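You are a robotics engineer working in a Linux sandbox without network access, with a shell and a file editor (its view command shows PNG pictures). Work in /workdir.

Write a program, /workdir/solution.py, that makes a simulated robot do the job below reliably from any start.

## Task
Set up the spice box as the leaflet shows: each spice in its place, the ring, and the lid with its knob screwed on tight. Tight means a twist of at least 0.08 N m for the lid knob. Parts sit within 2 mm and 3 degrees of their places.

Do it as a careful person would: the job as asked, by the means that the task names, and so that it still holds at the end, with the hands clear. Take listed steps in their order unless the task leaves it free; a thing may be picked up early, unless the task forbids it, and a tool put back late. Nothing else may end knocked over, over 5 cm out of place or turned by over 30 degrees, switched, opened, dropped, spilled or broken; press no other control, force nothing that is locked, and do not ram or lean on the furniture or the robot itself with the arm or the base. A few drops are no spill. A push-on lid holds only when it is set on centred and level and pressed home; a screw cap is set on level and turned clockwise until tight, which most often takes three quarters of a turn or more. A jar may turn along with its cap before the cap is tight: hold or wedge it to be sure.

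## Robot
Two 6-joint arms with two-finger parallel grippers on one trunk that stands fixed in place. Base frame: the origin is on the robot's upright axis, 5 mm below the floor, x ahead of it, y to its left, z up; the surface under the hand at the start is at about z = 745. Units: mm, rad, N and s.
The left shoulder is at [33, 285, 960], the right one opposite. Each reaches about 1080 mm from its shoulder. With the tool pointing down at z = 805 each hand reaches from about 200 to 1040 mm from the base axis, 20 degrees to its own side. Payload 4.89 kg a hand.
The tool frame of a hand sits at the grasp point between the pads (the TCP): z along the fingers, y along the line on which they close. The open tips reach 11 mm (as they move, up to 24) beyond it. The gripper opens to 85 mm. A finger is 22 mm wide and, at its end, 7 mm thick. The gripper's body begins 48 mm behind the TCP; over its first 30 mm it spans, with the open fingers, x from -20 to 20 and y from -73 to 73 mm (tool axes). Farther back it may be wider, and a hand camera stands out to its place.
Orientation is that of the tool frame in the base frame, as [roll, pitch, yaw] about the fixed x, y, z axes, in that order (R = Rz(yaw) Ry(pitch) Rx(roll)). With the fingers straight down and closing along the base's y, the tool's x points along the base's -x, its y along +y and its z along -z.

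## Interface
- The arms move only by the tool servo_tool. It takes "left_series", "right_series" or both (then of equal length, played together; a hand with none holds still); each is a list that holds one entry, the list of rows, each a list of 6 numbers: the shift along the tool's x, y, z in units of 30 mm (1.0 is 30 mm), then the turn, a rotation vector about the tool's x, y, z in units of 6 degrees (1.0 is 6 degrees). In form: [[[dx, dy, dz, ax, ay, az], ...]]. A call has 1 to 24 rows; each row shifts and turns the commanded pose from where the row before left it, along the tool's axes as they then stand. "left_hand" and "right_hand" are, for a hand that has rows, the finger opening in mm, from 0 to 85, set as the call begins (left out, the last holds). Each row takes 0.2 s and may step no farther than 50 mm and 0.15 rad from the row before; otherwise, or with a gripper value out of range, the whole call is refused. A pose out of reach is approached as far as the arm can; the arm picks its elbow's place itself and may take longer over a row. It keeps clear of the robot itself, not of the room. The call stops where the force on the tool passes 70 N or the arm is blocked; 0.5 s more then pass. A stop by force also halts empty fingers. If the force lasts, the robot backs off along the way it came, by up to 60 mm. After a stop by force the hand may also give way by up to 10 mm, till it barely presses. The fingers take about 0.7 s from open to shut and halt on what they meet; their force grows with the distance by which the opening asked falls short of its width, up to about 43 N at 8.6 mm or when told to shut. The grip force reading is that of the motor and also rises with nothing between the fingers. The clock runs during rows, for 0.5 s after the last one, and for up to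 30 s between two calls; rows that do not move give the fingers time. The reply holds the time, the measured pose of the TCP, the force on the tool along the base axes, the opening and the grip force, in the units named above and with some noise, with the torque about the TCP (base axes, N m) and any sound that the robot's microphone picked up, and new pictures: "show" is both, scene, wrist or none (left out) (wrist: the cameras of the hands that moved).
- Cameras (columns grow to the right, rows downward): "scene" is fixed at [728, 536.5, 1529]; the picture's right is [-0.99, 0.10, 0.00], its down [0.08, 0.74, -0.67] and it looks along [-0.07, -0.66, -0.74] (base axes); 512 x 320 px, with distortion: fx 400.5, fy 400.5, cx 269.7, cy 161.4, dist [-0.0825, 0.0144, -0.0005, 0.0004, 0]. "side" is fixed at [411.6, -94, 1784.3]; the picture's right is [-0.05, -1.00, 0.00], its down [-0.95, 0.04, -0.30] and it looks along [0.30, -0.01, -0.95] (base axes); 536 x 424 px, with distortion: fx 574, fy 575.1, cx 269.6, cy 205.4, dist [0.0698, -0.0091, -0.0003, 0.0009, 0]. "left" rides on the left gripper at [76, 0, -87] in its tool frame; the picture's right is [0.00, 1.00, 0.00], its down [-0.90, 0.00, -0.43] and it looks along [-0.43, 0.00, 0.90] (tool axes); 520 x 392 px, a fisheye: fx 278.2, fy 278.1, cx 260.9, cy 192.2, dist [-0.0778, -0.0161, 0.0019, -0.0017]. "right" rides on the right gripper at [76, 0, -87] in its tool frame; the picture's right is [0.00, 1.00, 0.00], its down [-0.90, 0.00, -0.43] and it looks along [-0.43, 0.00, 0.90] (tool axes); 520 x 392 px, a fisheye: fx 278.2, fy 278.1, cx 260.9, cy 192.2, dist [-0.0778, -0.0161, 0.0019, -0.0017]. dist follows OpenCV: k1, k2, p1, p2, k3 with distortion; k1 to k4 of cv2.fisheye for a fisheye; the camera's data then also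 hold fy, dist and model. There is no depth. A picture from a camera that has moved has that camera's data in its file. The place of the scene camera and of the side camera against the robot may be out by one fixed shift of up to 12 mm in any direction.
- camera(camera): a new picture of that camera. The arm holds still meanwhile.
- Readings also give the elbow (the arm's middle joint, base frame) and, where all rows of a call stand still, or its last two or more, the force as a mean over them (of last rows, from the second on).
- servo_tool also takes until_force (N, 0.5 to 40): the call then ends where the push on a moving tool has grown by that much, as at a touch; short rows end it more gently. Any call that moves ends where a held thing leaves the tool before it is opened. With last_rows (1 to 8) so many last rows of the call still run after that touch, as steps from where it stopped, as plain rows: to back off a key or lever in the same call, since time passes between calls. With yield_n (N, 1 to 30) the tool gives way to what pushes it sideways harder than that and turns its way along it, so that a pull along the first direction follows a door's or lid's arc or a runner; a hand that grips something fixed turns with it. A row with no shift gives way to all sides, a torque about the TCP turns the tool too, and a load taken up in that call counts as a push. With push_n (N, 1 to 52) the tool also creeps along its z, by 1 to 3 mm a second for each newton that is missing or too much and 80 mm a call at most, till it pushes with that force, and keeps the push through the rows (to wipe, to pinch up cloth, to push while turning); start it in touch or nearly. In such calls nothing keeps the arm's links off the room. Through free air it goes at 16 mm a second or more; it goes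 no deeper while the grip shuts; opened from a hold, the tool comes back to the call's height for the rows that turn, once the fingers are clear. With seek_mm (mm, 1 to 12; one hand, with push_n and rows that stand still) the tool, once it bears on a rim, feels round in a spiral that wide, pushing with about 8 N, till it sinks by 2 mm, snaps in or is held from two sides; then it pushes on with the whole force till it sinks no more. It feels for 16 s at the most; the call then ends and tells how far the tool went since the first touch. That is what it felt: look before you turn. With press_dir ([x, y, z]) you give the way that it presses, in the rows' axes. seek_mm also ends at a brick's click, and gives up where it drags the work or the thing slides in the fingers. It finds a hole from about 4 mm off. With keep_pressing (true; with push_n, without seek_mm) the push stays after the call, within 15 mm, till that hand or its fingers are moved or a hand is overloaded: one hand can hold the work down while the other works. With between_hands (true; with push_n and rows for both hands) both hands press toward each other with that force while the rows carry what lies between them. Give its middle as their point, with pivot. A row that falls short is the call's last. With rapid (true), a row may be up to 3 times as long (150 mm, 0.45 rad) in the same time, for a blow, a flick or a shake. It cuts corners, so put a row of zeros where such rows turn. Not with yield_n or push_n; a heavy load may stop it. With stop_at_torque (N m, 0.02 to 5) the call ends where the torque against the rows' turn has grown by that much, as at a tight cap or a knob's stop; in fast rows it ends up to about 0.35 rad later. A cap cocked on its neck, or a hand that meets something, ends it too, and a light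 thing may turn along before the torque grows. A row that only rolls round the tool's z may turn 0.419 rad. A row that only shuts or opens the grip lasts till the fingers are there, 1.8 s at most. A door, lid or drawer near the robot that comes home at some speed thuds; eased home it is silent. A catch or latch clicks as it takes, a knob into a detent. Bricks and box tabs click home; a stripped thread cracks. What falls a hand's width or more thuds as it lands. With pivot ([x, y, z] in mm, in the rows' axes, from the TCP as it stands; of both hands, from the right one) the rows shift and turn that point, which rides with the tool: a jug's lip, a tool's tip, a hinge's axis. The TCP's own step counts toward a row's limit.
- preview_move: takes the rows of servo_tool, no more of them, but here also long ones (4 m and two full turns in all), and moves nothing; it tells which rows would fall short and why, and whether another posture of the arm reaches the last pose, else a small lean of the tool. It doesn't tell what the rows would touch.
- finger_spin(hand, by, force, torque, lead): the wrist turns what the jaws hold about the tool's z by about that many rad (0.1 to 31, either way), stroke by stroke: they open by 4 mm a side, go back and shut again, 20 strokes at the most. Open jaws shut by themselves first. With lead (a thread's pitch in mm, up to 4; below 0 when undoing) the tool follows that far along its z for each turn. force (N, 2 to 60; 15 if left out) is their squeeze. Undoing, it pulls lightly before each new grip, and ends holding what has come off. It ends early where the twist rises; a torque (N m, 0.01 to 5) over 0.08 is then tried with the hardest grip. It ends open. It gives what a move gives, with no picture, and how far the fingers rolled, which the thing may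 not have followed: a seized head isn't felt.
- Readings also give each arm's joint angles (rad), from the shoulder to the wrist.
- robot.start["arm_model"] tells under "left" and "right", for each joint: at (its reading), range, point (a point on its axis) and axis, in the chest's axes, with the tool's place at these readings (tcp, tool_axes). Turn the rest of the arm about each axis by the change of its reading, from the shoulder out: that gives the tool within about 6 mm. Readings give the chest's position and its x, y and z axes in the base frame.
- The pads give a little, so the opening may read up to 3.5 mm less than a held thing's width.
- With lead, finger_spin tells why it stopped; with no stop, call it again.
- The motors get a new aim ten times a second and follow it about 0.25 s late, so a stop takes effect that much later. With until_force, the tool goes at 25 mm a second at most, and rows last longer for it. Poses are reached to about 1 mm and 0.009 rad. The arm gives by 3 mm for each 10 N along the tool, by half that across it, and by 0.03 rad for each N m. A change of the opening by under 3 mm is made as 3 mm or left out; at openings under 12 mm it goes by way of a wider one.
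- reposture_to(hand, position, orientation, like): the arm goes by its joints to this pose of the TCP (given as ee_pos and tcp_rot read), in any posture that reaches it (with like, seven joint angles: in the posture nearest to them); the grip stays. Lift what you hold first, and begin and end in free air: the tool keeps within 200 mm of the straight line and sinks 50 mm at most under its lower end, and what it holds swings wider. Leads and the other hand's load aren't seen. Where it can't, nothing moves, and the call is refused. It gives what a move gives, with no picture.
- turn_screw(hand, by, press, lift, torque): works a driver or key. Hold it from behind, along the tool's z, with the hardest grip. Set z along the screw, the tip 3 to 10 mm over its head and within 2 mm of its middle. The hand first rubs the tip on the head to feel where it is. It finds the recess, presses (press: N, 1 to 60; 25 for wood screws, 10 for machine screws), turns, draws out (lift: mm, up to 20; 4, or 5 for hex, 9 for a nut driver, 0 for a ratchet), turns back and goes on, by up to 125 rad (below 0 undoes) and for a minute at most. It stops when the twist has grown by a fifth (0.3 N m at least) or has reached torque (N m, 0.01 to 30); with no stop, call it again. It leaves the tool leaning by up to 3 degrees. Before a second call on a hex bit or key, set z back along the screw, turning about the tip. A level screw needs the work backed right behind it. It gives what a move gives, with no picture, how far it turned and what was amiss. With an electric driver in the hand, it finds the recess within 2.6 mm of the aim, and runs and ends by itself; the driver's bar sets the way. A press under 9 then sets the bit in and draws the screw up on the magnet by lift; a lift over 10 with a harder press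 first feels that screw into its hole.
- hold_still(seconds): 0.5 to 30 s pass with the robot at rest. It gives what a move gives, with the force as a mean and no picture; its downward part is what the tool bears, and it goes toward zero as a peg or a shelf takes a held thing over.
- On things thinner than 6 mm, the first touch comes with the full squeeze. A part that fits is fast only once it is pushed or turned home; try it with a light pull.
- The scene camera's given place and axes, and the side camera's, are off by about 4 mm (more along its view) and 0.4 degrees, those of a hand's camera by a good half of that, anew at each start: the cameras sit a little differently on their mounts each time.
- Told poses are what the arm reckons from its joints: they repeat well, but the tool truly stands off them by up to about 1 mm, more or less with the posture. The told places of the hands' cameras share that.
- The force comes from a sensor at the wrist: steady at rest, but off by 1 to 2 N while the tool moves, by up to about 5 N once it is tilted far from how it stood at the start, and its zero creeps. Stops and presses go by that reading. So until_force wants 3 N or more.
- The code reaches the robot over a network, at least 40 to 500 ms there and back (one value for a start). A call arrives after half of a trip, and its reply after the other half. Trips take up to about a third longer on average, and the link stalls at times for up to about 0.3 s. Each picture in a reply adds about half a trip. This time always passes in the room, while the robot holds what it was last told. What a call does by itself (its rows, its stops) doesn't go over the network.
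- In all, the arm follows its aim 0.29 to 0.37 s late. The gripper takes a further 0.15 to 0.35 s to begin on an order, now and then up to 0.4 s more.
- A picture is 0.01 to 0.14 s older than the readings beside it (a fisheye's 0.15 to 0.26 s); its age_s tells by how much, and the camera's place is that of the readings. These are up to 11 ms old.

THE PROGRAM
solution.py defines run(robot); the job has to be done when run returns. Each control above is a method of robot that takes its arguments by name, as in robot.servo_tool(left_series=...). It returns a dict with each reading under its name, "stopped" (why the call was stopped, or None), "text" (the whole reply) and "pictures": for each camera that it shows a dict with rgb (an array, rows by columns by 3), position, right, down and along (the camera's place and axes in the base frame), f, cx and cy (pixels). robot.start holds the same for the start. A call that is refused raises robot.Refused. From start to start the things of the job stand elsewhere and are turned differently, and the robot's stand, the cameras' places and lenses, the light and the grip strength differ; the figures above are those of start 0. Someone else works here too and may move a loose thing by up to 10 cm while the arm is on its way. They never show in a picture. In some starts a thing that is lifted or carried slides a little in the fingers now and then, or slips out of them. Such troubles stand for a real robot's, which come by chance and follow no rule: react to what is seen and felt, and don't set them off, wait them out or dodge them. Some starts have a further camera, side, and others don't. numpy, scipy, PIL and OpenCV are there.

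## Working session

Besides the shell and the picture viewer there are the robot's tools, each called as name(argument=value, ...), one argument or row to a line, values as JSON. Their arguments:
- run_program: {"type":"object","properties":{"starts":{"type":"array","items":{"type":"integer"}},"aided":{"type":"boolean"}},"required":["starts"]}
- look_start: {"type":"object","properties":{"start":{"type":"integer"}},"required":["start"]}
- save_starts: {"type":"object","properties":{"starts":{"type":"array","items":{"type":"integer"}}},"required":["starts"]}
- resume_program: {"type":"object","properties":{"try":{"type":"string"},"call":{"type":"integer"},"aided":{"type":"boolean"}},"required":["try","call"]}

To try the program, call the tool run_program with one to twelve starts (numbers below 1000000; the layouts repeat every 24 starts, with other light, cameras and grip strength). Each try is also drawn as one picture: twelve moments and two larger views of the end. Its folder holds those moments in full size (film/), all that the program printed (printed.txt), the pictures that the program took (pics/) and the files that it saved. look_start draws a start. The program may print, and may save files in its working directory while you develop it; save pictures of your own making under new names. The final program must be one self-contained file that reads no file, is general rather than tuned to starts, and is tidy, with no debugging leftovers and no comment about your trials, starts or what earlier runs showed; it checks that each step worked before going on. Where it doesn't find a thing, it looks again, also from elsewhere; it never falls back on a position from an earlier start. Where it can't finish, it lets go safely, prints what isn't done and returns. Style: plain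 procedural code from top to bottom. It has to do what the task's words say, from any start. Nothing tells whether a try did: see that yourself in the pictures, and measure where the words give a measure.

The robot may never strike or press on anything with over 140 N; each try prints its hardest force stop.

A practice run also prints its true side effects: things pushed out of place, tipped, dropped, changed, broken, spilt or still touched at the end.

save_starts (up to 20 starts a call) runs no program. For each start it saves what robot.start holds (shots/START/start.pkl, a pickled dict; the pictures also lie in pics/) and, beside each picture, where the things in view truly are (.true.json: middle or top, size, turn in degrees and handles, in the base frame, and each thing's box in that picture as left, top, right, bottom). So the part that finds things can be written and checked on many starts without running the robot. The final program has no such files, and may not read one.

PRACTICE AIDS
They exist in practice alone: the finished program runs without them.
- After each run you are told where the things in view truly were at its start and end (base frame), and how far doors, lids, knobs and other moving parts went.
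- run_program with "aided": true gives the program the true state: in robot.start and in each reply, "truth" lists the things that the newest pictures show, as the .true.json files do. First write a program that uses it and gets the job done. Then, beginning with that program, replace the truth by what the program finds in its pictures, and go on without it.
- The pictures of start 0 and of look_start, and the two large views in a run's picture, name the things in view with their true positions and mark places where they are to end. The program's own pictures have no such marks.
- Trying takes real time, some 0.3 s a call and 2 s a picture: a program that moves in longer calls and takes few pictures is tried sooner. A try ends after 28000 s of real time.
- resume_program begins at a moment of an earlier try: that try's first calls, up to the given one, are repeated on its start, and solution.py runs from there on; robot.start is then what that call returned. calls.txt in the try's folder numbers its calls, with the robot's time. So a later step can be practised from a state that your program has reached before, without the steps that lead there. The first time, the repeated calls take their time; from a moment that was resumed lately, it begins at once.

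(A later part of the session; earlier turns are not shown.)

```bash
cd /workdir; sed -n 1,400p dev/main.py
```

```text
"""Sets up the spice box: the cups in their seats, then the ring, the lid and the knob, screwed tight.

Lengths are in mm. The pose of a part is six numbers: the middle of its top, its lean as a
rotation vector about x and y, and its turn about the vertical.
"""
import cv2
import numpy as np
from scipy.ndimage import gaussian_filter1d
from scipy.optimize import least_squares, linear_sum_assignment
from scipy.spatial.transform import Rotation

UP = np.array([0.0, 0.0, 1.0])
DOWN = np.diag([-1.0, 1.0, -1.0])
STILL = [0.0] * 6
SIDE = {'left': 1, 'right': -1}

# The leaflet's steps. A seat's angle is counted from the far side of the tin toward the robot's left.
SEATS = {'salt': None, 'chilli': 120, 'mustard': 60, 'turmeric': 0, 'clove': -60, 'cardamom': -120, 'coriander': 180}
STEPS = [*SEATS, 'ring', 'lid', 'knob']
SEAT_RADIUS = 64.0

# Log colours of the spices against their common mean: brightness, red over green, blue over green.
SPICE_COLOURS = np.array([[0.75, -0.21, 0.34], [-0.14, 0.71, 0.20], [-0.59, -0.13, 0.36], [0.14, 0.06, -0.81],
                          [-0.33, 0.13, 0.11], [0.03, -0.48, -0.22], [0.15, -0.08, 0.01]])
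COLOUR_SPREAD = np.array([0.15, 0.08, 0.22])

# Shape (outer, inner, height) and likely lean of each kind of part. Grip: width, depth of the fingertips
# under the top, distance from the middle, openings for the approach and for letting go.
# Place: the part it goes on, how far over that part's top, and how much higher it may be let go.
PARTS = {
    'tin': dict(outer=98.0, inner=95.5, height=52.0, lean=0.004),
    'cup': dict(outer=26.0, inner=0.0, height=38.0, lean=0.12, width=52.0, depth=17.0, aside=0.0,
                openings=(72, 66, 60), release=58, base='tin', rise=-10.0, early=7.5),
    'ring': dict(outer=98.0, inner=89.5, height=12.0, lean=0.03, width=8.5, depth=9.0, aside=93.7,
                 openings=(24, 18), release=18, base='tin', rise=5.0, early=6.0),
    'lid': dict(outer=101.5, inner=0.0, height=19.0, lean=0.03, width=6.0, depth=-3.5, aside=0.0,
                openings=(24,), release=24, base='ring', rise=3.0, early=5.0),
    'knob': dict(outer=16.0, inner=0.0, height=27.0, lean=0.0, width=31.5, depth=18.0, aside=0.0,
                 openings=(54, 44), release=44, base='lid', rise=33.0, early=4.0),
}
CARRY_HEIGHT = 125.0
TIGHT = 0.16

# Colour weights under which the inside of an edge is the brighter side.
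STEEL = np.array([-0.2, 0.2, 1.0])
TEAL = np.array([-1.0, 0.6, 0.4])
BLACK = np.array([-1.0, 0.0, 0.6])
LIT = np.array([0.5, 0.5, 0.5])

S = {}


# ---- Geometry ----

def turn(vector):
    return Rotation.from_rotvec(vector).as_matrix()


def spoke(angle):
    return np.array([np.cos(angle), np.sin(angle), 0.0])


def tilt(pose):
    return turn([pose[3], pose[4], 0.0])


def attitudes(poses):
    zero = np.zeros(len(poses))
    return turn(np.c_[poses[:, 3:5], zero]) @ turn(np.c_[zero, zero, poses[:, 5]])


def swing(start, end):
    """The rotation vector of the shortest turn from one unit vector to another."""
    axis = np.cross(start, end)
    return axis * np.arctan2(np.linalg.norm(axis), np.dot(start, end)) / (np.linalg.norm(axis) + 1e-12)


def circle(radius, height, count, tint=LIT, side=0, centre=(0.0, 0.0)):
    """Outline points: place, outward direction, the side on which they show (1 near, -1 far), and tint."""
    a = (np.arange(count) + 0.5) * 2 * np.pi / count
    out = np.c_[np.cos(a), np.sin(a), 0 * a]
    return np.c_[radius * out + [*centre, height], out, np.full(count, side), np.tile(tint, (count, 1))].astype(np.float32)


# Sparse outlines for searching and dense ones for measuring.
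SKETCH = {
    'tin': np.vstack([circle(97, 0, 40), circle(96, -48.5, 16, side=-1)]),
    'cup': np.vstack([circle(25.2, 0, 24), circle(25.6, -37.5, 12, side=1)]),
    'ring': np.vstack([circle(97.8, 0, 28), circle(89.5, 0, 28)]),
    'lid': np.vstack([circle(101.6, 0, 28), circle(81.5, 0, 28), circle(12, 2, 8)]),
    'knob': np.vstack([circle(16, -4, 20, side=-1), circle(15.7, -13, 20, side=1)]),
}
OUTLINE = {
    'tin': np.vstack([circle(98.1, 0, 120, STEEL), circle(95.7, 0, 120, -STEEL)]),
    'cup': np.vstack([circle(26.2, 0, 60, STEEL), circle(24.0, 0, 60, -STEEL)]),
    'ring': np.vstack([circle(97.8, 0, 100, TEAL, -1), circle(89.5, 0, 100, -TEAL, 1),
                       circle(97.8, 0, 100, LIT, 1), circle(89.5, 0, 100, -LIT, -1)]),
    'lid': np.vstack([circle(101.6, 0, 100, STEEL), circle(81.5, 0, 100, -STEEL), circle(12.1, 2, 32, STEEL)]),
    'knob': np.vstack([circle(16, -4, 60, BLACK, -1), circle(15.7, -13, 60, BLACK, 1)]),
}


def kind_of(name):
    return 'cup' if name in SEATS else name


def seat_offset(name):
    return np.zeros(3) if SEATS.get(name) is None else SEAT_RADIUS * spoke(np.radians(SEATS[name]))


def place_of(name):
    """The pose that a part is to end in."""
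    part = PARTS[kind_of(name)]
    base = S['things'][part['base']]
    return np.r_[base[:3] + attitudes(base[None])[0] @ (seat_offset(name) + part['rise'] * UP), base[3:]]


def on_board(x, y, z=0.0):
    """A point given from where the tin first stood on the board: x toward the leaflet, y to the left."""
    return S['board'][0] + turn(S['board'][1] * UP) @ [x, y, z]


def tip_reach(opening):
    """How far the fingertips stand out beyond the TCP."""
    return np.sqrt(57.5 ** 2 - (opening / 2 - 5.7) ** 2) - 33


def bearing(hand, point):
    return np.arctan2(point[1] - 420 * SIDE[hand], point[0] - 60)


def reachable(hand, tcp, tool):
    wrist = tcp - 242 * tool[:, 2] - [60, 420 * SIDE[hand], 960]
    out = np.sqrt(max(wrist[0] ** 2 + wrist[1] ** 2 - 134 ** 2, 1.0))
    lean = np.arctan2(tool[:, 2] @ spoke(np.arctan2(wrist[1], wrist[0])), -tool[2, 2])
    return np.hypot(out - 100 * np.cos(lean), wrist[2] - 100 * np.sin(lean)) < 797


def gripper_points(tcp, tool, opening):
    """The corners of the fingers, their links and the camera."""
    t, y = tip_reach(opening), opening / 2
    corners = [(11, y, t), (0, y, t), (11, y + 8, t), (8, y + 13, t - 2), (0, y + 13, t - 2), (8, y + 15, t - 25),
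               (20, y + 18, t - 38), (14, y + 38, t - 44)]
    points = [(a * x, b * y, z) for x, y, z in corners for a in (1, -1) for b in (1, -1)]
    points += [(x, y, z) for x, z in ((60, -62), (100, -70)) for y in (-25, 0, 25)]
    return tcp + np.array(points) @ tool.T


def clearance(points, name, middle):
    """How far the points keep from the leaflet and all parts but the named one, whose middle is given."""
    x, y, z = ((points - S['board'][0]) @ turn(S['board'][1] * UP)).T
    gap = np.maximum(0.89 * (217 + 0.5 * z - x), np.abs(y) - 210).min()
    for other, pose in S['things'].items():
        if other != name:
            part = PARTS[kind_of(other)]
            r = np.hypot(*(points[:, :2] - pose[:2]).T)
            inside = np.hypot(*(middle[:2] - pose[:2])) < part['inner']
            beside = part['inner'] - r if inside else r - part['outer']
            gap = min(gap, np.maximum(beside, points[:, 2] - pose[2]).min())
    return gap


# ---- Pictures ----

def pixels(view, q):
    """Picture coordinates of points that are given in the camera's axes."""
    r = np.hypot(q[..., 0], q[..., 1]) + 1e-6
    t = np.minimum(np.arctan2(r, q[..., 2]), 1.4)
    t2, k = t * t, view['dist']
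    s = t * (1 + t2 * (k[0] + t2 * (k[1] + t2 * (k[2] + t2 * k[3])))) / r
    return view['f'] * s * q[..., 0] + view['cx'], view['fy'] * s * q[..., 1] + view['cy']


def project(view, points):
    return pixels(view, (points - view['position']) @ view['axes'])


def sample(image, u, v):
    flat = np.zeros((2, -(-u.size // 1024) * 1024), np.float32)
    flat[0, :u.size], flat[1, :u.size] = u.ravel(), v.ravel()
    out = cv2.remap(image, flat[0].reshape(-1, 1024), flat[1].reshape(-1, 1024), cv2.INTER_LINEAR)
    return out.reshape(flat.shape[1], -1)[:u.size].reshape(*u.shape, -1)


def blank(view, points):
    """Marks what lies behind a body as not in free view."""
    hull = cv2.convexHull(np.stack(project(view, points), -1).round().astype(np.int32))
    cv2.fillConvexPoly(view['free'], hull, 0)
    view['edges'].clear()


def blank_part(view, kind, pose):
    part = PARTS[kind]
    radii = (part['outer'], 81.5 if kind == 'lid' else part['inner'])
    rings = np.array([circle(r, z, 24)[:, :3] for r in radii for z in (0, -part['height'])]) @ tilt(pose).T + pose[:3]
    for k in range(24):
        blank(view, rings[:, [k - 1, k]].reshape(-1, 3))


def remounted(view, mount):
    """The view with the camera shifted and turned on its mount, in the tool's axes."""
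    return dict(view, position=view['position'] + view['tool'] @ mount[:3], axes=turn(view['tool'] @ mount[3:]) @ view['axes'])


def make_view(picture, tcp, tool, opening, mount):
    """A hand camera's picture with its lens, its place and a mask of what the gripper hides."""
    u, _, v = np.linalg.svd(np.array([picture['right'], picture['down'], picture['along']], float).T)
    view = {key: float(picture[key]) for key in ('f', 'fy', 'cx', 'cy')}
    view.update(dist=[float(k) for k in picture['dist']], rgb=np.asarray(picture['rgb'], np.float32),
                position=np.array(picture['position'], float), axes=u @ v, tool=tool, edges={})
    view = remounted(view, mount)
    rows, columns = np.indices(view['rgb'].shape[:2])
    view['free'] = (np.hypot(columns - view['cx'], rows - view['cy']) < 0.93 * view['f']).astype(np.uint8)
    t, y = tip_reach(opening), opening / 2
    blocks = [(11, [(y - 1, t), (y + 8, t), (y + 8, t - 38), (y - 1, t - 38)]),
              (8, [(y + 6, t - 1), (y + 13, t - 2), (y + 16, t - 38), (y + 6, t - 38)]),
              (20, [(y + 1, t - 49), (y + 8, t - 38), (y + 18, t - 38), (y + 20, t - 48), (20, -90), (6, -90)]),
              (14, [(y + 12, t - 38), (y + 38, t - 44), (y + 40, t - 54), (y / 4 + 62, -85), (20, -90)]),
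              (20, [(0, -48), (22, -48), (40, -80), (0, -80)])]
    for half, profile in blocks:
        corners = np.array(profile, float)
        corners = np.vstack([corners + (np.roll(corners, -1, 0) - corners) * k / 4 for k in range(4)])
        for side in (1, -1):
            blank(view, tcp + np.array([[x, side * a, b] for x in (-half, half) for a, b in corners]) @ tool.T)
    return view


def edge_field(view, blur):
    """For each pixel the direction of its edge as a doubled angle, scaled by local contrast, and the mask."""
    if blur not in view['edges']:
        free = cv2.erode(view['free'], np.ones((7, 7), np.uint8), borderValue=0).astype(np.float32)
        image = cv2.GaussianBlur(np.log(view['rgb'] + 25), (0, 0), 0.7)
        grey = image.mean(2, keepdims=True)
        image = np.dstack([grey, cv2.GaussianBlur(image - grey, (0, 0), 0.8)])
        gx, gy = cv2.Scharr(image, -1, 1, 0) / 32, cv2.Scharr(image, -1, 0, 1) / 32
        size = np.sqrt((gx * gx + gy * gy).sum(2)) + 1e-6
        scale = free / (size * (cv2.GaussianBlur(size, (0, 0), 4) + 0.006))
        field = np.dstack([(gx * gx - gy * gy).sum(2) * scale, 2 * (gx * gy).sum(2) * scale])
        grain = cv2.GaussianBlur(field, (0, 0), 8)
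        view['edges'][blur] = np.dstack([cv2.GaussianBlur(field, (0, 0), blur) - grain, free])
    return view['edges'][blur]


def draw(view, outline, poses):
    """The pixels and outward normals of an outline at each pose, and which points face the camera."""
    same = np.ptp(poses[:, 3:], axis=0).max() == 0
    basis = (attitudes(poses[:1] if same else poses).transpose(0, 2, 1) @ view['axes']).astype(np.float32)
    origin = ((poses[:, None, :3] - view['position']) @ view['axes']).astype(np.float32)
    q = outline[:, :3] @ basis + origin
    u, v = pixels(view, q)
    u2, v2 = pixels(view, q + (outline[:, [4, 3, 5]] * np.float32([-0.2, 0.2, 0])) @ basis)
    length = np.hypot(u2 - u, v2 - v) + 1e-9
    facing = (q * (outline[:, 3:6] @ basis)).sum(2) * outline[:, 6] <= 0
    facing &= -(origin * basis[:, None, 2]).sum(2) > 0.42 * np.linalg.norm(origin, axis=2)
    return u, v, (v - v2) / length, (u2 - u) / length, facing


def support(views, outline, poses, blur=1.2):
    """For each pose, how well edges run along the outline: about 0.5 for a true one and under 0.2 by chance."""
    total, shown = np.zeros(len(poses)), np.zeros(len(poses))
    for view in views:
        u, v, nu, nv, facing = draw(view, outline, poses)
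        field = sample(edge_field(view, blur), u, v)
        seen = facing & (field[..., 2] > 0.99)
        total += (np.tanh(field[..., 0] * (nu * nu - nv * nv) + field[..., 1] * 2 * nu * nv) * seen).sum(1)
        shown += seen.sum(1)
    return total / (shown + 0.5 * np.where(outline[:, 6] == 0, 1, 0.5).sum())


def grid(centre, span, step, heights, lean=(0.0, 0.0)):
    xs, ys = (c + np.arange(-s, s + 0.1, step) for c, s in zip(centre, span))
    return np.stack(np.meshgrid(xs, ys, heights, lean[0], lean[1], 0.0), -1).reshape(-1, 6)


def peaks(views, outline, poses, blur, count, apart):
    """The best supported poses that lie apart from each other."""
    score = np.concatenate([support(views, outline, poses[i:i + 4000], blur) for i in range(0, len(poses), 4000)])
    found = []
    while len(found) < count and score.max() > 0:
        found.append(poses[score.argmax()])
        score[np.hypot(*(poses[:, :2] - found[-1][:2]).T) < apart] = 0
    return found


def climb(views, outline, pose, spread):
    """Seeks the best supported pose near the given one by ever closer random samples."""
    rng = np.random.default_rng(0)
    best, cover = np.array(pose, float)[None], np.diag(np.square(spread))
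    for blur in (2.5, 2.5, 2.5, 1.2, 1.2, 1.2, 1.2, 1.2):
        poses = np.vstack([best, rng.multivariate_normal(best[:3].mean(0), cover, 300)])
        remoteness = np.square((poses - pose) / np.maximum(spread, 1e-4)).sum(1)
        best = poses[np.argsort(0.004 * remoteness - support(views, outline, poses, blur))[:20]]
        cover = 0.15 * cover + np.cov(best.T)
    return best[0]


def trace(view, outline, pose, window):
    """Finds the edge next to each point of an outline; gives the points, edge pixels, normals and weights."""
    u, v, nu, nv, facing = (a[0][:, None] for a in draw(view, outline, pose[None]))
    offsets = np.arange(-2 * window - 2, 2 * window + 2.01, 0.1)
    profile = sum(sample(view['rgb'], u + nu * offsets - nv * k, v + nv * offsets + nu * k) for k in range(-2, 3))
    level = (profile * outline[:, None, 7:10]).sum(2) / (profile.mean((1, 2))[:, None] + 100)
    fall = -10 * gaussian_filter1d(level, 6, axis=1, order=1, mode='nearest')
    peak = (fall > np.roll(fall, 1, 1)) & (fall >= np.roll(fall, -1, 1)) & (np.abs(offsets) <= 2 * window)
    worth = peak * fall / (np.abs(fall) + 0.05) * np.exp(-0.5 * (offsets / window) ** 2)
    shift = offsets[worth.argmax(1)][:, None]
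    free = sample(view['free'], u + nu * (shift + [-3, 0, 3]), v + nv * (shift + [-3, 0, 3]))[..., 0].all(1)
    good = (worth.max(1) > 0.1) & free & facing[:, 0]
    return outline[good, :3], np.c_[u + nu * shift, v + nv * shift][good], np.c_[nu, nv][good], np.sqrt(worth.max(1)[good])


def misfit(view, marks, pose):
    points, spots, normals, weights = marks
    drawn = np.stack(project(view, pose[:3] + points @ attitudes(pose[None])[0].T), -1)
    return ((drawn - spots) * normals).sum(1) * weights


def fit(views, kind, guess, shift=4.0, lean=None):
    """The pose of a part near a guess, fitted to its edges, or None unless every view bears it out."""
    lean = PARTS[kind]['lean'] if lean is None else lean
    spread = np.array([shift, shift, shift, lean, lean, 0.0])
    start, x = climb(views, SKETCH[kind], guess, spread), np.zeros(6)
    for window in (2.5, 1.5, 1.5):
        marks = [trace(view, OUTLINE[kind], start + x * spread, window) for view in views]
        x = least_squares(lambda x: np.concatenate([misfit(v, m, start + x * spread) for v, m in zip(views, marks)] + [x]),
                          x, loss='cauchy', f_scale=window / 3, max_nfev=12).x
    pose = start + x * spread
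    return pose if min(support([view], SKETCH[kind], pose[None])[0] for view in views) > 0.22 else None


def search(views, kind, grids, count=1):
    """The likeliest poses of parts of one kind from grids of poses, best first."""
    outline, part = SKETCH[kind], PARTS[kind]
    poses = [pose for poses in grids for pose in peaks(views, outline, poses, 2.5, count + 5, 25)]
    poses = peaks(views, outline, np.array(poses), 2.5, 2 * count + 4, 12) if poses else []
    poses = [climb(views, outline, pose, [3, 3, 4, part['lean'], part['lean'], 0]) for pose in poses]
    return peaks(views, outline, np.array(poses), 1.2, count, 1.5 * part['outer']) if poses else []


def tin_turn(views, tin, before, widest):
    """How the tin is turned, from the rings of its empty seats and the rims of the cups in the others."""
    outline = []
    for name in SEATS:
        edges = [(25.2, -10)] if name in S['done'] else [(26, -47.7), (30, -47)]
        outline += [circle(r, z, 32, centre=seat_offset(name)[:2]) for r, z in edges]
    for span, step in ((widest, 1.5), (2, 0.1)):
        change = np.arange(-span, span + 0.01, step)
        poses = np.tile(tin, (len(change), 1))
        poses[:, 5] = before + np.radians(change)
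        before = poses[np.argmax(support(views, np.vstack(outline), poses, 2.0) - 0.0003 * np.abs(change)), 5]
    return before


def spice_colour(views, pose):
    """The log colour of what fills a cup, from the views that look into it."""
    disc = np.vstack([circle(r, -5, 12)[:, :3] for r in (4, 9, 14)]) @ tilt(pose).T + pose[:3]
    colours, weights = [], []
    for view in views:
        u, v = project(view, disc)
        ray = view['position'] - pose[:3]
        steep = ray @ tilt(pose)[:, 2] / np.linalg.norm(ray)
        colours.append(np.log(np.median(sample(view['rgb'], u, v), axis=0) + 8))
        weights.append(1e-6 + sample(view['free'], u, v).all() * max(steep - 0.45, 0) ** 2)
    r, g, b = np.average(colours, axis=0, weights=weights)
    return [(r + g + b) / 3, r - g, b - g]


def name_cups(views, poses):
    """Matches cups to spices by colour, allowing for the camera's own cast."""
    colours = np.array([spice_colour(views, pose) for pose in poses])
    score = support(views, SKETCH['cup'], np.array(poses))
    cast = colours[:len(SEATS)].mean(0)
    for _ in range(3):
        cost = np.square((colours[:, None] - cast - SPICE_COLOURS) / COLOUR_SPREAD).sum(2)
        cups, spices = linear_sum_assignment(cost - 40 * score[:, None])
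        cast = (colours[cups] - SPICE_COLOURS[spices]).mean(0)
    return {STEPS[spice]: poses[cup] for cup, spice in zip(cups, spices)}


# ---- Moving ----

def measured(hand):
    reading = S['reading']
    return np.array(reading[hand + '_ee_pos'], float), Rotation.from_euler('xyz', reading[hand + '_tcp_rot']).as_matrix()


def servo(hand, rows, opening=None, **options):
    """Plays any number of rows; gives the reason if they were stopped."""
    if opening is not None:
        options[hand + '_hand'] = float(opening)
    for i in range(0, len(rows), 24):
        S['reading'] = S['robot'].servo_tool(**{hand + '_series': [rows[i:i + 24]]}, **options)
        if S['reading']['stopped']:
            break
    return S['reading']['stopped']


def move(hand, legs, opening=None, rest=0, **options):
    """Goes along straight legs, each a TCP, an attitude and a step length; gives the reason if it was stopped."""
    tcp, tool = S['aim'].pop(hand, None) or measured(hand)
```

```bash
cd /workdir; sed -n 400,800p dev/main.py
```

```text
    tcp, tool = S['aim'].pop(hand, None) or measured(hand)
    rows = []
    for goal, attitude, step in legs:
        spin = Rotation.from_matrix(tool.T @ attitude).as_rotvec()
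        count = int(np.ceil(max(np.linalg.norm(goal - tcp) / step, np.linalg.norm(spin) / 0.145, 0.01)))
        for k in range(count):
            shift = (tool @ turn(spin * k / count)).T @ (goal - tcp) / count
            rows.append([*map(float, shift / 30), *map(float, np.degrees(spin / count) / 6)])
        tcp, tool = goal, attitude
    stopped = servo(hand, rows + [STILL] * rest, opening, **options)
    reached, attitude = measured(hand)
    if not stopped and np.linalg.norm(reached - tcp) < 3:
        # The arm keeps its own aim between calls; mixing in the reading stops the two from drifting apart.
        S['aim'][hand] = (tcp + 0.4 * (reached - tcp), tool @ turn(0.4 * Rotation.from_matrix(tool.T @ attitude).as_rotvec()))
    return stopped


def travel(hand, goal, attitude, opening=None):
    """Goes to a pose in free air, rising first if the hand is low."""
    tcp, tool = measured(hand)
    step = 30 if S['held'] else 48
    legs = [(goal, attitude, step)]
    if S['board'] and tcp[2] < on_board(0, 0, CARRY_HEIGHT - 20)[2]:
        move(hand, [(np.r_[tcp[:2], on_board(0, 0, CARRY_HEIGHT)[2]], tool, 15)])
    return move(hand, legs, opening, rest=2)


def feel(hand, goal, tool, gentle, beyond=0.0):
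    """Goes down to a pose until it touches, slowly over the last stretch; gives the height left to go."""
    tcp = measured(hand)[0]
    way = (goal - tcp) / np.linalg.norm(goal - tcp)
    move(hand, [(goal - gentle * way, tool, 25), (goal + beyond * way, tool, 2)], until_force=4.5)
    return measured(hand)[0][2] - goal[2]


def park(hand):
    if hand not in S['parked']:
        travel(hand, np.array([450.0, 430.0 * SIDE[hand], 1050.0]), DOWN)
        S['parked'].add(hand)


def take_view(hand):
    picture = S['robot'].camera(camera=hand)['pictures'][hand]
    return make_view(picture, *measured(hand), S['reading'][hand + '_opening'], S['mount'].get(hand, np.zeros(6)))


def look_at(hand, target, distance, yaw, lean=0.0, aside=0.0):
    """Takes a view with the open hand pointing at a target, leaning outward as far as its reach needs."""
    park('left' if hand == 'right' else 'right')
    S['parked'].discard(hand)
    for extra in np.radians(np.arange(0, 50, 2)):
        tool = turn(extra * np.cross(spoke(bearing(hand, target)), UP)) @ turn(yaw * UP) @ DOWN @ turn([0, -lean, 0])
        tcp = target - tool @ [0, aside, distance]
        if reachable(hand, tcp, tool):
            break
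    travel(hand, tcp, tool, 85)
    return take_view(hand)


# ---- Finding the parts ----

def calibrate(hand, name):
    """Finds how a hand's camera sits on its mount by looking at one part from five sides; gives the views."""
    kind, pose = kind_of(name), S['things'][name]
    yaw = 0.5 * bearing(hand, pose)
    views = [look_at(hand, pose[:3], distance, yaw + roll, lean)
             for distance, roll, lean in ((110, 1.3, 0), (165, 0, -0.2), (85, 0, 0), (140, 0, 0.26), (110, -1.3, 0))]
    singles = [fit([view], kind, pose, 6.0) for view in views]
    pairs = [(view, trace(view, OUTLINE[kind], single, 1.5)) for view, single in zip(views, singles) if single is not None]
    if len(pairs) < 4:
        return None
    slack = np.array([3, 3, 3, 0.005, 0.005, 0.005, 9, 9, 9, 0.1, 0.1, 0])

    def residuals(x):
        mount, change = np.split(x * slack, 2)
        return np.concatenate([misfit(remounted(view, mount), marks, pose + change) for view, marks in pairs] + [2 * x])

    x = least_squares(residuals, np.zeros(12), loss='soft_l1', f_scale=0.5).x
    mount, change = np.split(x * slack, 2)
    if max(np.median(np.abs(misfit(remounted(view, mount), marks, pose + change))) for view, marks in pairs) > 1:
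        return None
    S['mount'][hand], S['things'][name] = mount, pose + change
    return [remounted(view, mount) for view, _ in pairs]


def find_tin():
    """Finds the tin, and by it the board; the nearer hand becomes the one that sets the parts in."""
    for hand, x in (('right', 700), ('left', 700), ('right', 600), ('left', 800)):
        targets = [np.array([x, y * SIDE[hand], 780.0]) for y in (360, 130, -100)]
        views = [look_at(hand, target, 220, 0.5 * bearing(hand, target)) for target in targets]
        for tin in search(views, 'tin', [grid(targets[1], (280, 420), 8, np.arange(775, 840, 8))]):
            S['things']['tin'], S['worker'] = tin, 'left' if tin[1] > 50 else 'right'
            views = support(views, SKETCH['tin'], tin[None])[0] > 0.3 and calibrate(S['worker'], 'tin')
            if views:
                tin = S['things']['tin']
                tin[5] = tin_turn(views, tin, 0.0, 30)
                S['board'] = (tin[:3] - PARTS['tin']['height'] * UP, tin[5])
                return True
    return False


def update_base(views, name, pose):
    """Notes a new pose of the tin, or of the ring or lid on it, for the tin and all that sits in it."""
    tin = S['things']['tin']
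    moved = np.hypot(*(pose[:2] - S['things'][name][:2])) > 3
    if name == 'tin':
        tin = np.r_[pose[:5], tin_turn(views, pose, tin[5], 180 if moved else 3)]
    else:
        tin = np.r_[pose[:2], tin[2:]]
    S['things']['tin'] = tin
    for other in STEPS:
        if other in S['done']:
            S['things'][other] = place_of(other)
    S['things'][name] = tin if name == 'tin' else pose


def seated(name, slack=1.0):
    """Whether a part lies in its place; what it can have shifted unseen, or is hard to measure, gets more room."""
    across, height, lean = {'cup': (2.2, 1.8, 3.0), 'ring': (6, 1.8, 1.0), 'lid': (6, 2.5, 1.5), 'knob': (4, 5.5, 9)}[kind_of(name)]
    error = (S['things'][name] - place_of(name)) / slack
    return np.hypot(*error[:2]) < across and abs(error[2]) < height and np.degrees(np.hypot(*error[3:5])) < lean


def survey(again):
    """Looks along the board and finds all parts that are not covered; each time from slightly other places."""
    hand, things, done = S['worker'], S['things'], S['done']
    views = []
    for k, y in enumerate(np.linspace(-360, 360, 7) * SIDE[hand]):
        target = on_board(130 if (k + again) % 2 == 0 else -20, y + 30 * (again % 3 - 1) * bool(again), 30)
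        views.append(look_at(hand, target, 210, 0.6 * bearing(hand, target)))
    middle, level = on_board(50, 0), S['board'][0][2]

    def find(kind, step, shapes, count=1):
        grids = [grid(middle, (300, 520), step, [level + height], lean) for height, lean in shapes]
        if kind == 'knob':
            for other in [name for name in things if name not in ('knob', 'ring', 'lid', 'tin')]:
                grids = [poses[np.hypot(*(poses[:, :2] - things[other][:2]).T) > 30] for poses in grids]
        poses = search(views, kind, grids, count)
        return [pose for pose in poses if support(views, SKETCH[kind], pose[None])[0] > 0.36]

    base = 'lid' if 'lid' in done else 'ring' if 'ring' in done else 'tin'
    for pose in find(base, 7, [(things[base][2] - level, (0, 0))]):
        update_base(views, base, pose)
    if base == 'tin':
        cups = find('cup', 5, [(40, (0, 0)), (29, (0, 0))] + [(33, 0.33 * spoke(k * np.pi / 2)) for k in range(4)], 9)
        things.update(name_cups(views, cups) if cups else {})
        done.difference_update([name for name in SEATS if name in done and not seated(name, 4)])
    for kind, step, heights in (('ring', 7, (12, 3, 60)), ('lid', 7, (19, 10, 65)), ('knob', 4, (25, 90))):
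        if kind not in done:
            for pose in find(kind, step, [(height, (0, 0)) for height in heights]):
                things[kind] = pose


def inspect(hand, name):
    """Measures a part from close by, and the tin with it where the part is a cup in the tin."""
    pose = S['things'][name]
    if hand not in S['mount'] and not calibrate(hand, name):
        return False
    yaw = 0.5 * bearing(hand, pose)
    views = [look_at(hand, pose[:3], 135, yaw, aside=45), look_at(hand, pose[:3], 95, yaw)]
    pose = fit(views, kind_of(name), S['things'][name])
    if pose is None:
        return False
    if name in SEATS and np.hypot(*(pose[:2] - S['things']['tin'][:2])) < PARTS['tin']['outer']:
        tin = fit(views, 'tin', S['things']['tin'])
        if tin is None:
            return False
        update_base(views, 'tin', tin)
    S['things'][name] = pose
    return True


# ---- Taking and setting down ----

def seat_approach(name):
    """The tool's yaw that puts the fingers either side of a cup along the tin's wall, and their outward shift."""
    if SEATS.get(name) is None:
        return None, 0.0
    angle = S['things']['tin'][5] + np.radians(SEATS[name])
    yaw = (angle + np.pi / 2) % np.pi - np.pi / 2
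    return yaw, -4.0 * np.cos(angle - yaw)


def plan_grasp(hand, name):
    """The grasp with the least lean and the most room; a direct one serves to set the part in its place."""
    part, pose, tin = PARTS[kind_of(name)], S['things'][name], S['things']['tin']
    best = dict(cost=np.inf, hand=hand)
    reference = (tin[5] + np.pi / 6) % (np.pi / 3) - np.pi / 6
    for yaw in reference + np.radians(np.arange(-90, 91, 10)):
        upright = tilt(pose) @ turn(yaw * UP) @ DOWN
        for aside in {part['aside'], -part['aside']}:
            for lean in range(0, 46, 3):
                direct = hand == S['worker'] and lean <= 3
                tool = upright @ turn([0, -np.radians(lean), 0])
                pinch = pose[:3] + upright @ [seat_approach(name)[1] * direct, aside, part['depth'] - 7]
                if name == 'ring' and np.hypot(*(pinch[:2] - tin[:2])) < PARTS['tin']['outer'] + 10:
                    pinch[2] = max(pinch[2], tin[2] + 7.8)
                tcp = pinch - (tip_reach(part['width']) - 7) * tool[:, 2]
                if reachable(hand, tcp, tool) and reachable(hand, tcp - 70 * tool[:, 2], tool):
                    break
            else:
                continue
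            for opening in part['openings']:
                gap = clearance(gripper_points(tcp, tool, opening), name, pose)
                cost = (lean + 30 * (not direct) + 60 * abs(tool[2, 1]) + 3 * abs(yaw - reference) + 2 * max(8 - gap, 0)
                        + 20 * max(1 - gap, 0) + 0.3 * (part['openings'][0] - opening) + 0.01 * SIDE[hand] * -tcp[1] * bool(aside))
                if cost < best['cost']:
                    best = dict(cost=cost, hand=hand, tcp=tcp, tool=tool, yaw=yaw, opening=opening, direct=direct)
    return best


def note_held(hand, name, pose):
    """Keeps where a held part's top and axis lie in the tool's axes."""
    tcp, tool = measured(hand)
    S['held'] = dict(hand=hand, name=name, offset=(pose[:3] - tcp) @ tool, axis=tilt(pose)[:, 2] @ tool)


def holding():
    held = S['held']
    return -3.8 < S['reading'][held['hand'] + '_opening'] - PARTS[kind_of(held['name'])]['width'] < 2.5


def let_go(hand, opening):
    """Opens the fingers a little and draws them up and away."""
    servo(hand, [STILL] * 2, opening)
    S['held'] = None
    S['aim'].pop(hand, None)
    tcp, tool = measured(hand)
    move(hand, [(tcp - 30 * tool[:, 2], tool, 8), (tcp - 30 * tool[:, 2] + 45 * UP, tool, 25)])


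def grasp(name, plan):
    hand, tcp, tool, part = plan['hand'], plan['tcp'], plan['tool'], PARTS[kind_of(name)]
    travel(hand, tcp - tool[:, 2] * max(on_board(0, 0, 105)[2] - tcp[2], 45), tool, plan['opening'])
    left = feel(hand, tcp, tool, 6)
    if S['reading']['stopped']:
        move(hand, [(measured(hand)[0] + UP, tool, 2)])
    if left < 3:
        servo(hand, [STILL] * 2, max(part['width'] - 12, 0))
        note_held(hand, name, S['things'][name])
        S['held']['offset'][1] = np.copysign(part['aside'], S['held']['offset'][1])
        if holding():
            return True
    let_go(hand, plan['opening'])
    return False


def see_held():
    """Measures how the part lies in the fingers now; gives the view with that part masked out."""
    held = S['held']
    hand, kind = held['hand'], kind_of(held['name'])
    view = take_view(hand)
    tcp, tool = measured(hand)
    guess = np.r_[tcp + tool @ held['offset'], swing(UP, tool @ held['axis'])[:2], 0.0]
    pose = fit([view], kind, guess, 3.0, min(PARTS[kind]['lean'], 0.05))
    if pose is not None:
        note_held(hand, held['name'], pose)
    blank_part(view, kind, guess if pose is None else pose)
    return view


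def hand_pose(place, yaw):
    """The TCP and attitude that bring the held part to a pose."""
    held = S['held']
    tool = tilt(place) @ turn(yaw * UP) @ DOWN @ turn(swing(held['axis'], -UP))
    return place[:3] - tool @ held['offset'], tool


def hover(tcp, tool, above=0.0):
    """Carries the held part to over a pose; tells whether it is still held."""
    travel(S['held']['hand'], np.r_[tcp[:2], on_board(0, 0, CARRY_HEIGHT + above)[2]], tool)
    return holding()


def set_aside():
    """Stands the held part upright on a free spot of the board, within easy reach of the working hand."""
    hand, name = S['held']['hand'], S['held']['name']
    part = PARTS[kind_of(name)]
    rim = circle(part['outer'], -part['height'], 16)[:, :3]
    spots = []
    for x in range(-70, 171, 20):
        for y in range(-320, 321, 20):
            place = np.r_[on_board(x, y, part['height']), 0, 0, 0]
            if not reachable(S['worker'], place[:3] + [25, 0, 80], DOWN):
                continue
            for yaw in bearing(hand, place) + np.array([0, -0.5, 0.5]):
                tcp, tool = hand_pose(place, yaw)
                if reachable(hand, tcp + 90 * UP, tool):
                    points = np.vstack([gripper_points(tcp, tool, part['release']), rim + place[:3]])
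                    inside = np.hypot(*(place[:2] - S['things']['tin'][:2])) < PARTS['tin']['outer']
                    gap = min(clearance(points, name, place), 30) - 100 * inside
                    spots.append((0.02 * np.linalg.norm(tcp - measured(hand)[0]) - gap, place, yaw))
    spots.sort(key=lambda spot: spot[0])
    for _ in range(3):
        if not spots:
            break
        _, place, yaw = spots[0]
        if not hover(*hand_pose(place, yaw)):
            break
        see_held()
        tcp, tool = hand_pose(place, yaw)
        if not hover(tcp, tool):
            break
        if feel(hand, tcp, tool, 12, 16) < 8 or not holding():
            S['things'][name] = place
            break
        spots = [spot for spot in spots if np.linalg.norm(spot[1] - place) > 80]
    kept = holding()
    let_go(hand, part['release'] + 4)
    return kept


def see_base(view, name):
    """Finds the part that the held one goes on, also if it has been moved."""
    pose = fit([view], name, S['things'][name])
    if pose is None:
        last = S['things'][name]
        for guess in search([view], name, [grid(last, (130, 130), 5, [last[2], last[2] - 10])]):
            pose = fit([view], name, guess)
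    if pose is not None:
        update_base([view], name, pose)
    return pose is not None


def set_in(yaw):
    """Carries the held part over its place, aims it by what the camera sees of both, and lowers it in."""
    hand, name = S['held']['hand'], S['held']['name']
    part = PARTS[kind_of(name)]
    above = 0
    for _ in range(6):
        if seat_approach(name)[0] is not None:
            yaw = seat_approach(name)[0]
        if not hover(*hand_pose(place_of(name), yaw), above):
            break
        found = see_base(see_held(), part['base'])
        tcp, tool = hand_pose(place_of(name), yaw)
        close = found and not above and np.hypot(*(tcp - measured(hand)[0])[:2]) < 12
        above = 0 if found else 70
        if not close:
            continue
        if not hover(tcp, tool):
            break
        left = feel(hand, tcp, tool, 20 if name == 'lid' else 12, 4)
        if name == 'knob' and part['early'] < left < 12 and holding():
            servo(hand, [STILL] * 2, push_n=8, seek_mm=4)
            left = measured(hand)[0][2] - tcp[2]
        if left < part['early'] or not holding():
            S['things'][name] = place_of(name)
            let_go(hand, part['release'])
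            return True
    if holding():
        set_aside()
    else:
        let_go(hand, part['release'])
    return False


def put_in_place(name):
    """Brings one part to its place, looking before each grasp and after each release."""
    for attempt in range(12):
        if name in S['things']:
            hand = min((plan_grasp(hand, name) for hand in SIDE), key=lambda plan: plan['cost'])['hand']
            if inspect(hand, name):
                if seated(name):
                    return True
                plan = plan_grasp(hand, name)
                if plan['cost'] < np.inf and grasp(name, plan) and (set_in(plan['yaw']) if plan['direct'] else set_aside()):
                    continue
        survey(attempt + 1)
    return False


def tighten():
    """Screws the knob down stroke by stroke. Pushing on it holds the lid against turning along."""
    hand, part = S['worker'], PARTS['knob']
    tcp = np.r_[S['things']['lid'][:2], S['things']['knob'][2] - part['depth'] + tip_reach(part['width'])]
    start = turn((S['reading'][hand + '_joint angles'][0] + np.radians(150)) * UP) @ DOWN
    travel(hand, tcp + 45 * UP, start, part['release'])
    if feel(hand, tcp, start, 6) > 3:
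        let_go(hand, part['release'])
        return False
    tight = False
    for _ in range(8):
        servo(hand, [STILL] * 2, part['width'] - 12)
        if abs(S['reading'][hand + '_opening'] - part['width']) > 3.5:
            break
        servo(hand, [STILL] * 3, push_n=11)
        idle = S['reading'][hand + '_ft_torque'][2]
        if servo(hand, [[0, 0, 0, 0, 0, 12.25 / 6]] * 24, push_n=11, stop_at_torque=0.15):
            servo(hand, [[0, 0, 0, 0, 0, 2 / 6]] * 2 + [STILL] * 2, push_n=12, keep_pressing=True)
            tight = S['reading'][hand + '_ft_torque'][2] - idle > TIGHT
        servo(hand, [[0, 0, -0.1, 0, 0, 0], STILL], part['release'])
        if tight:
            break
        rolled = Rotation.from_matrix(start.T @ measured(hand)[1]).as_rotvec()[2]
        rolled = np.degrees((rolled + 0.3) % (2 * np.pi) - 0.3)
        servo(hand, [[0, 0, 0, 0, 0, float(-rolled / 16 / 6)]] * 16)
        S['aim'].pop(hand, None)
        move(hand, [(tcp, start, 10)], rest=1)
    let_go(hand, part['release'])
    return tight
```

```bash
cd /workdir; sed -n 800,900p dev/main.py; grep -n "put_in_place" runs/011_start34/log.txt runs/011_start26/log.txt | cut -c1-120
```

```text
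    return tight


def run(robot):
    S.clear()
    S.update(robot=robot, reading=robot.start, aim={}, parked=set(), mount={}, things={}, done=set(), held=None, board=None)
    tight = False
    if find_tin():
        survey(0)
        for _ in range(2 * len(STEPS)):
            waiting = [name for name in STEPS if name not in S['done']]
            if not waiting or not put_in_place(waiting[0]):
                break
            S['done'].add(waiting[0])
        if 'knob' in S['done']:
            tight = inspect(S['worker'], 'lid') and tighten()
            inspect(S['worker'], 'knob')
            inspect(S['worker'], 'lid')
    for hand in SIDE:
        park(hand)
    missing = [name for name in STEPS if name not in S['done']] + ['tightening the knob'] * (not tight)
    print('Not done: ' + ', '.join(missing) if missing else 'The spice box is set up.')
runs/011_start34/log.txt:38:  49.0 c31  put_in_place SALT
runs/011_start34/log.txt:98: 147.4 c75  put_in_place -> ('salt', True)
runs/011_start34/log.txt:99: 147.4 c75  put_in_place CHILLI
runs/011_start34/log.txt:147: 222.5 c109  put_in_place -> ('chilli', True)
runs/011_start34/log.txt:148: 222.5 c109  put_in_place MUSTARD
runs/011_start34/log.txt:177: 258.4 c127  put_in_place -> ('mustard', True)
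runs/011_start34/log.txt:178: 258.4 c127  put_in_place TURMERIC
runs/011_start34/log.txt:207: 292.2 c145  put_in_place -> ('turmeric', True)
runs/011_start34/log.txt:208: 292.2 c145  put_in_place CLOVE
runs/011_start34/log.txt:237: 327.3 c163  put_in_place -> ('clove', True)
runs/011_start34/log.txt:238: 327.3 c163  put_in_place CARDAMOM
runs/011_start34/log.txt:286: 403.0 c197  put_in_place -> ('cardamom', True)
runs/011_start34/log.txt:287: 403.0 c197  put_in_place CORIANDER
runs/011_start34/log.txt:316: 439.6 c215  put_in_place -> ('coriander', True)
runs/011_start34/log.txt:317: 439.6 c215  put_in_place RING
runs/011_start34/log.txt:345: 475.8 c234  put_in_place -> ('ring', True)
runs/011_start34/log.txt:346: 475.8 c234  put_in_place LID
runs/011_start34/log.txt:1235:1338.2 c714  put_in_place -> ('lid', False)
runs/011_start26/log.txt:38:  43.9 c31  put_in_place SALT
runs/011_start26/log.txt:86: 113.6 c63  put_in_place -> ('salt', True)
runs/011_start26/log.txt:87: 113.6 c63  put_in_place CHILLI
runs/011_start26/log.txt:116: 147.3 c81  put_in_place -> ('chilli', True)
runs/011_start26/log.txt:117: 147.3 c81  put_in_place MUSTARD
runs/011_start26/log.txt:146: 179.5 c99  put_in_place -> ('mustard', True)
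runs/011_start26/log.txt:147: 179.5 c99  put_in_place TURMERIC
runs/011_start26/log.txt:176: 209.7 c117  put_in_place -> ('turmeric', True)
runs/011_start26/log.txt:177: 209.7 c117  put_in_place CLOVE
runs/011_start26/log.txt:206: 241.6 c135  put_in_place -> ('clove', True)
runs/011_start26/log.txt:207: 241.6 c135  put_in_place CARDAMOM
runs/011_start26/log.txt:236: 273.5 c153  put_in_place -> ('cardamom', True)
runs/011_start26/log.txt:237: 273.5 c153  put_in_place CORIANDER
runs/011_start26/log.txt:266: 305.4 c171  put_in_place -> ('coriander', True)
runs/011_start26/log.txt:267: 305.4 c171  put_in_place RING
runs/011_start26/log.txt:295: 337.1 c189  put_in_place -> ('ring', True)
runs/011_start26/log.txt:296: 337.1 c189  put_in_place LID
runs/011_start26/log.txt:1185:1102.5 c669  put_in_place -> ('lid', False)
```

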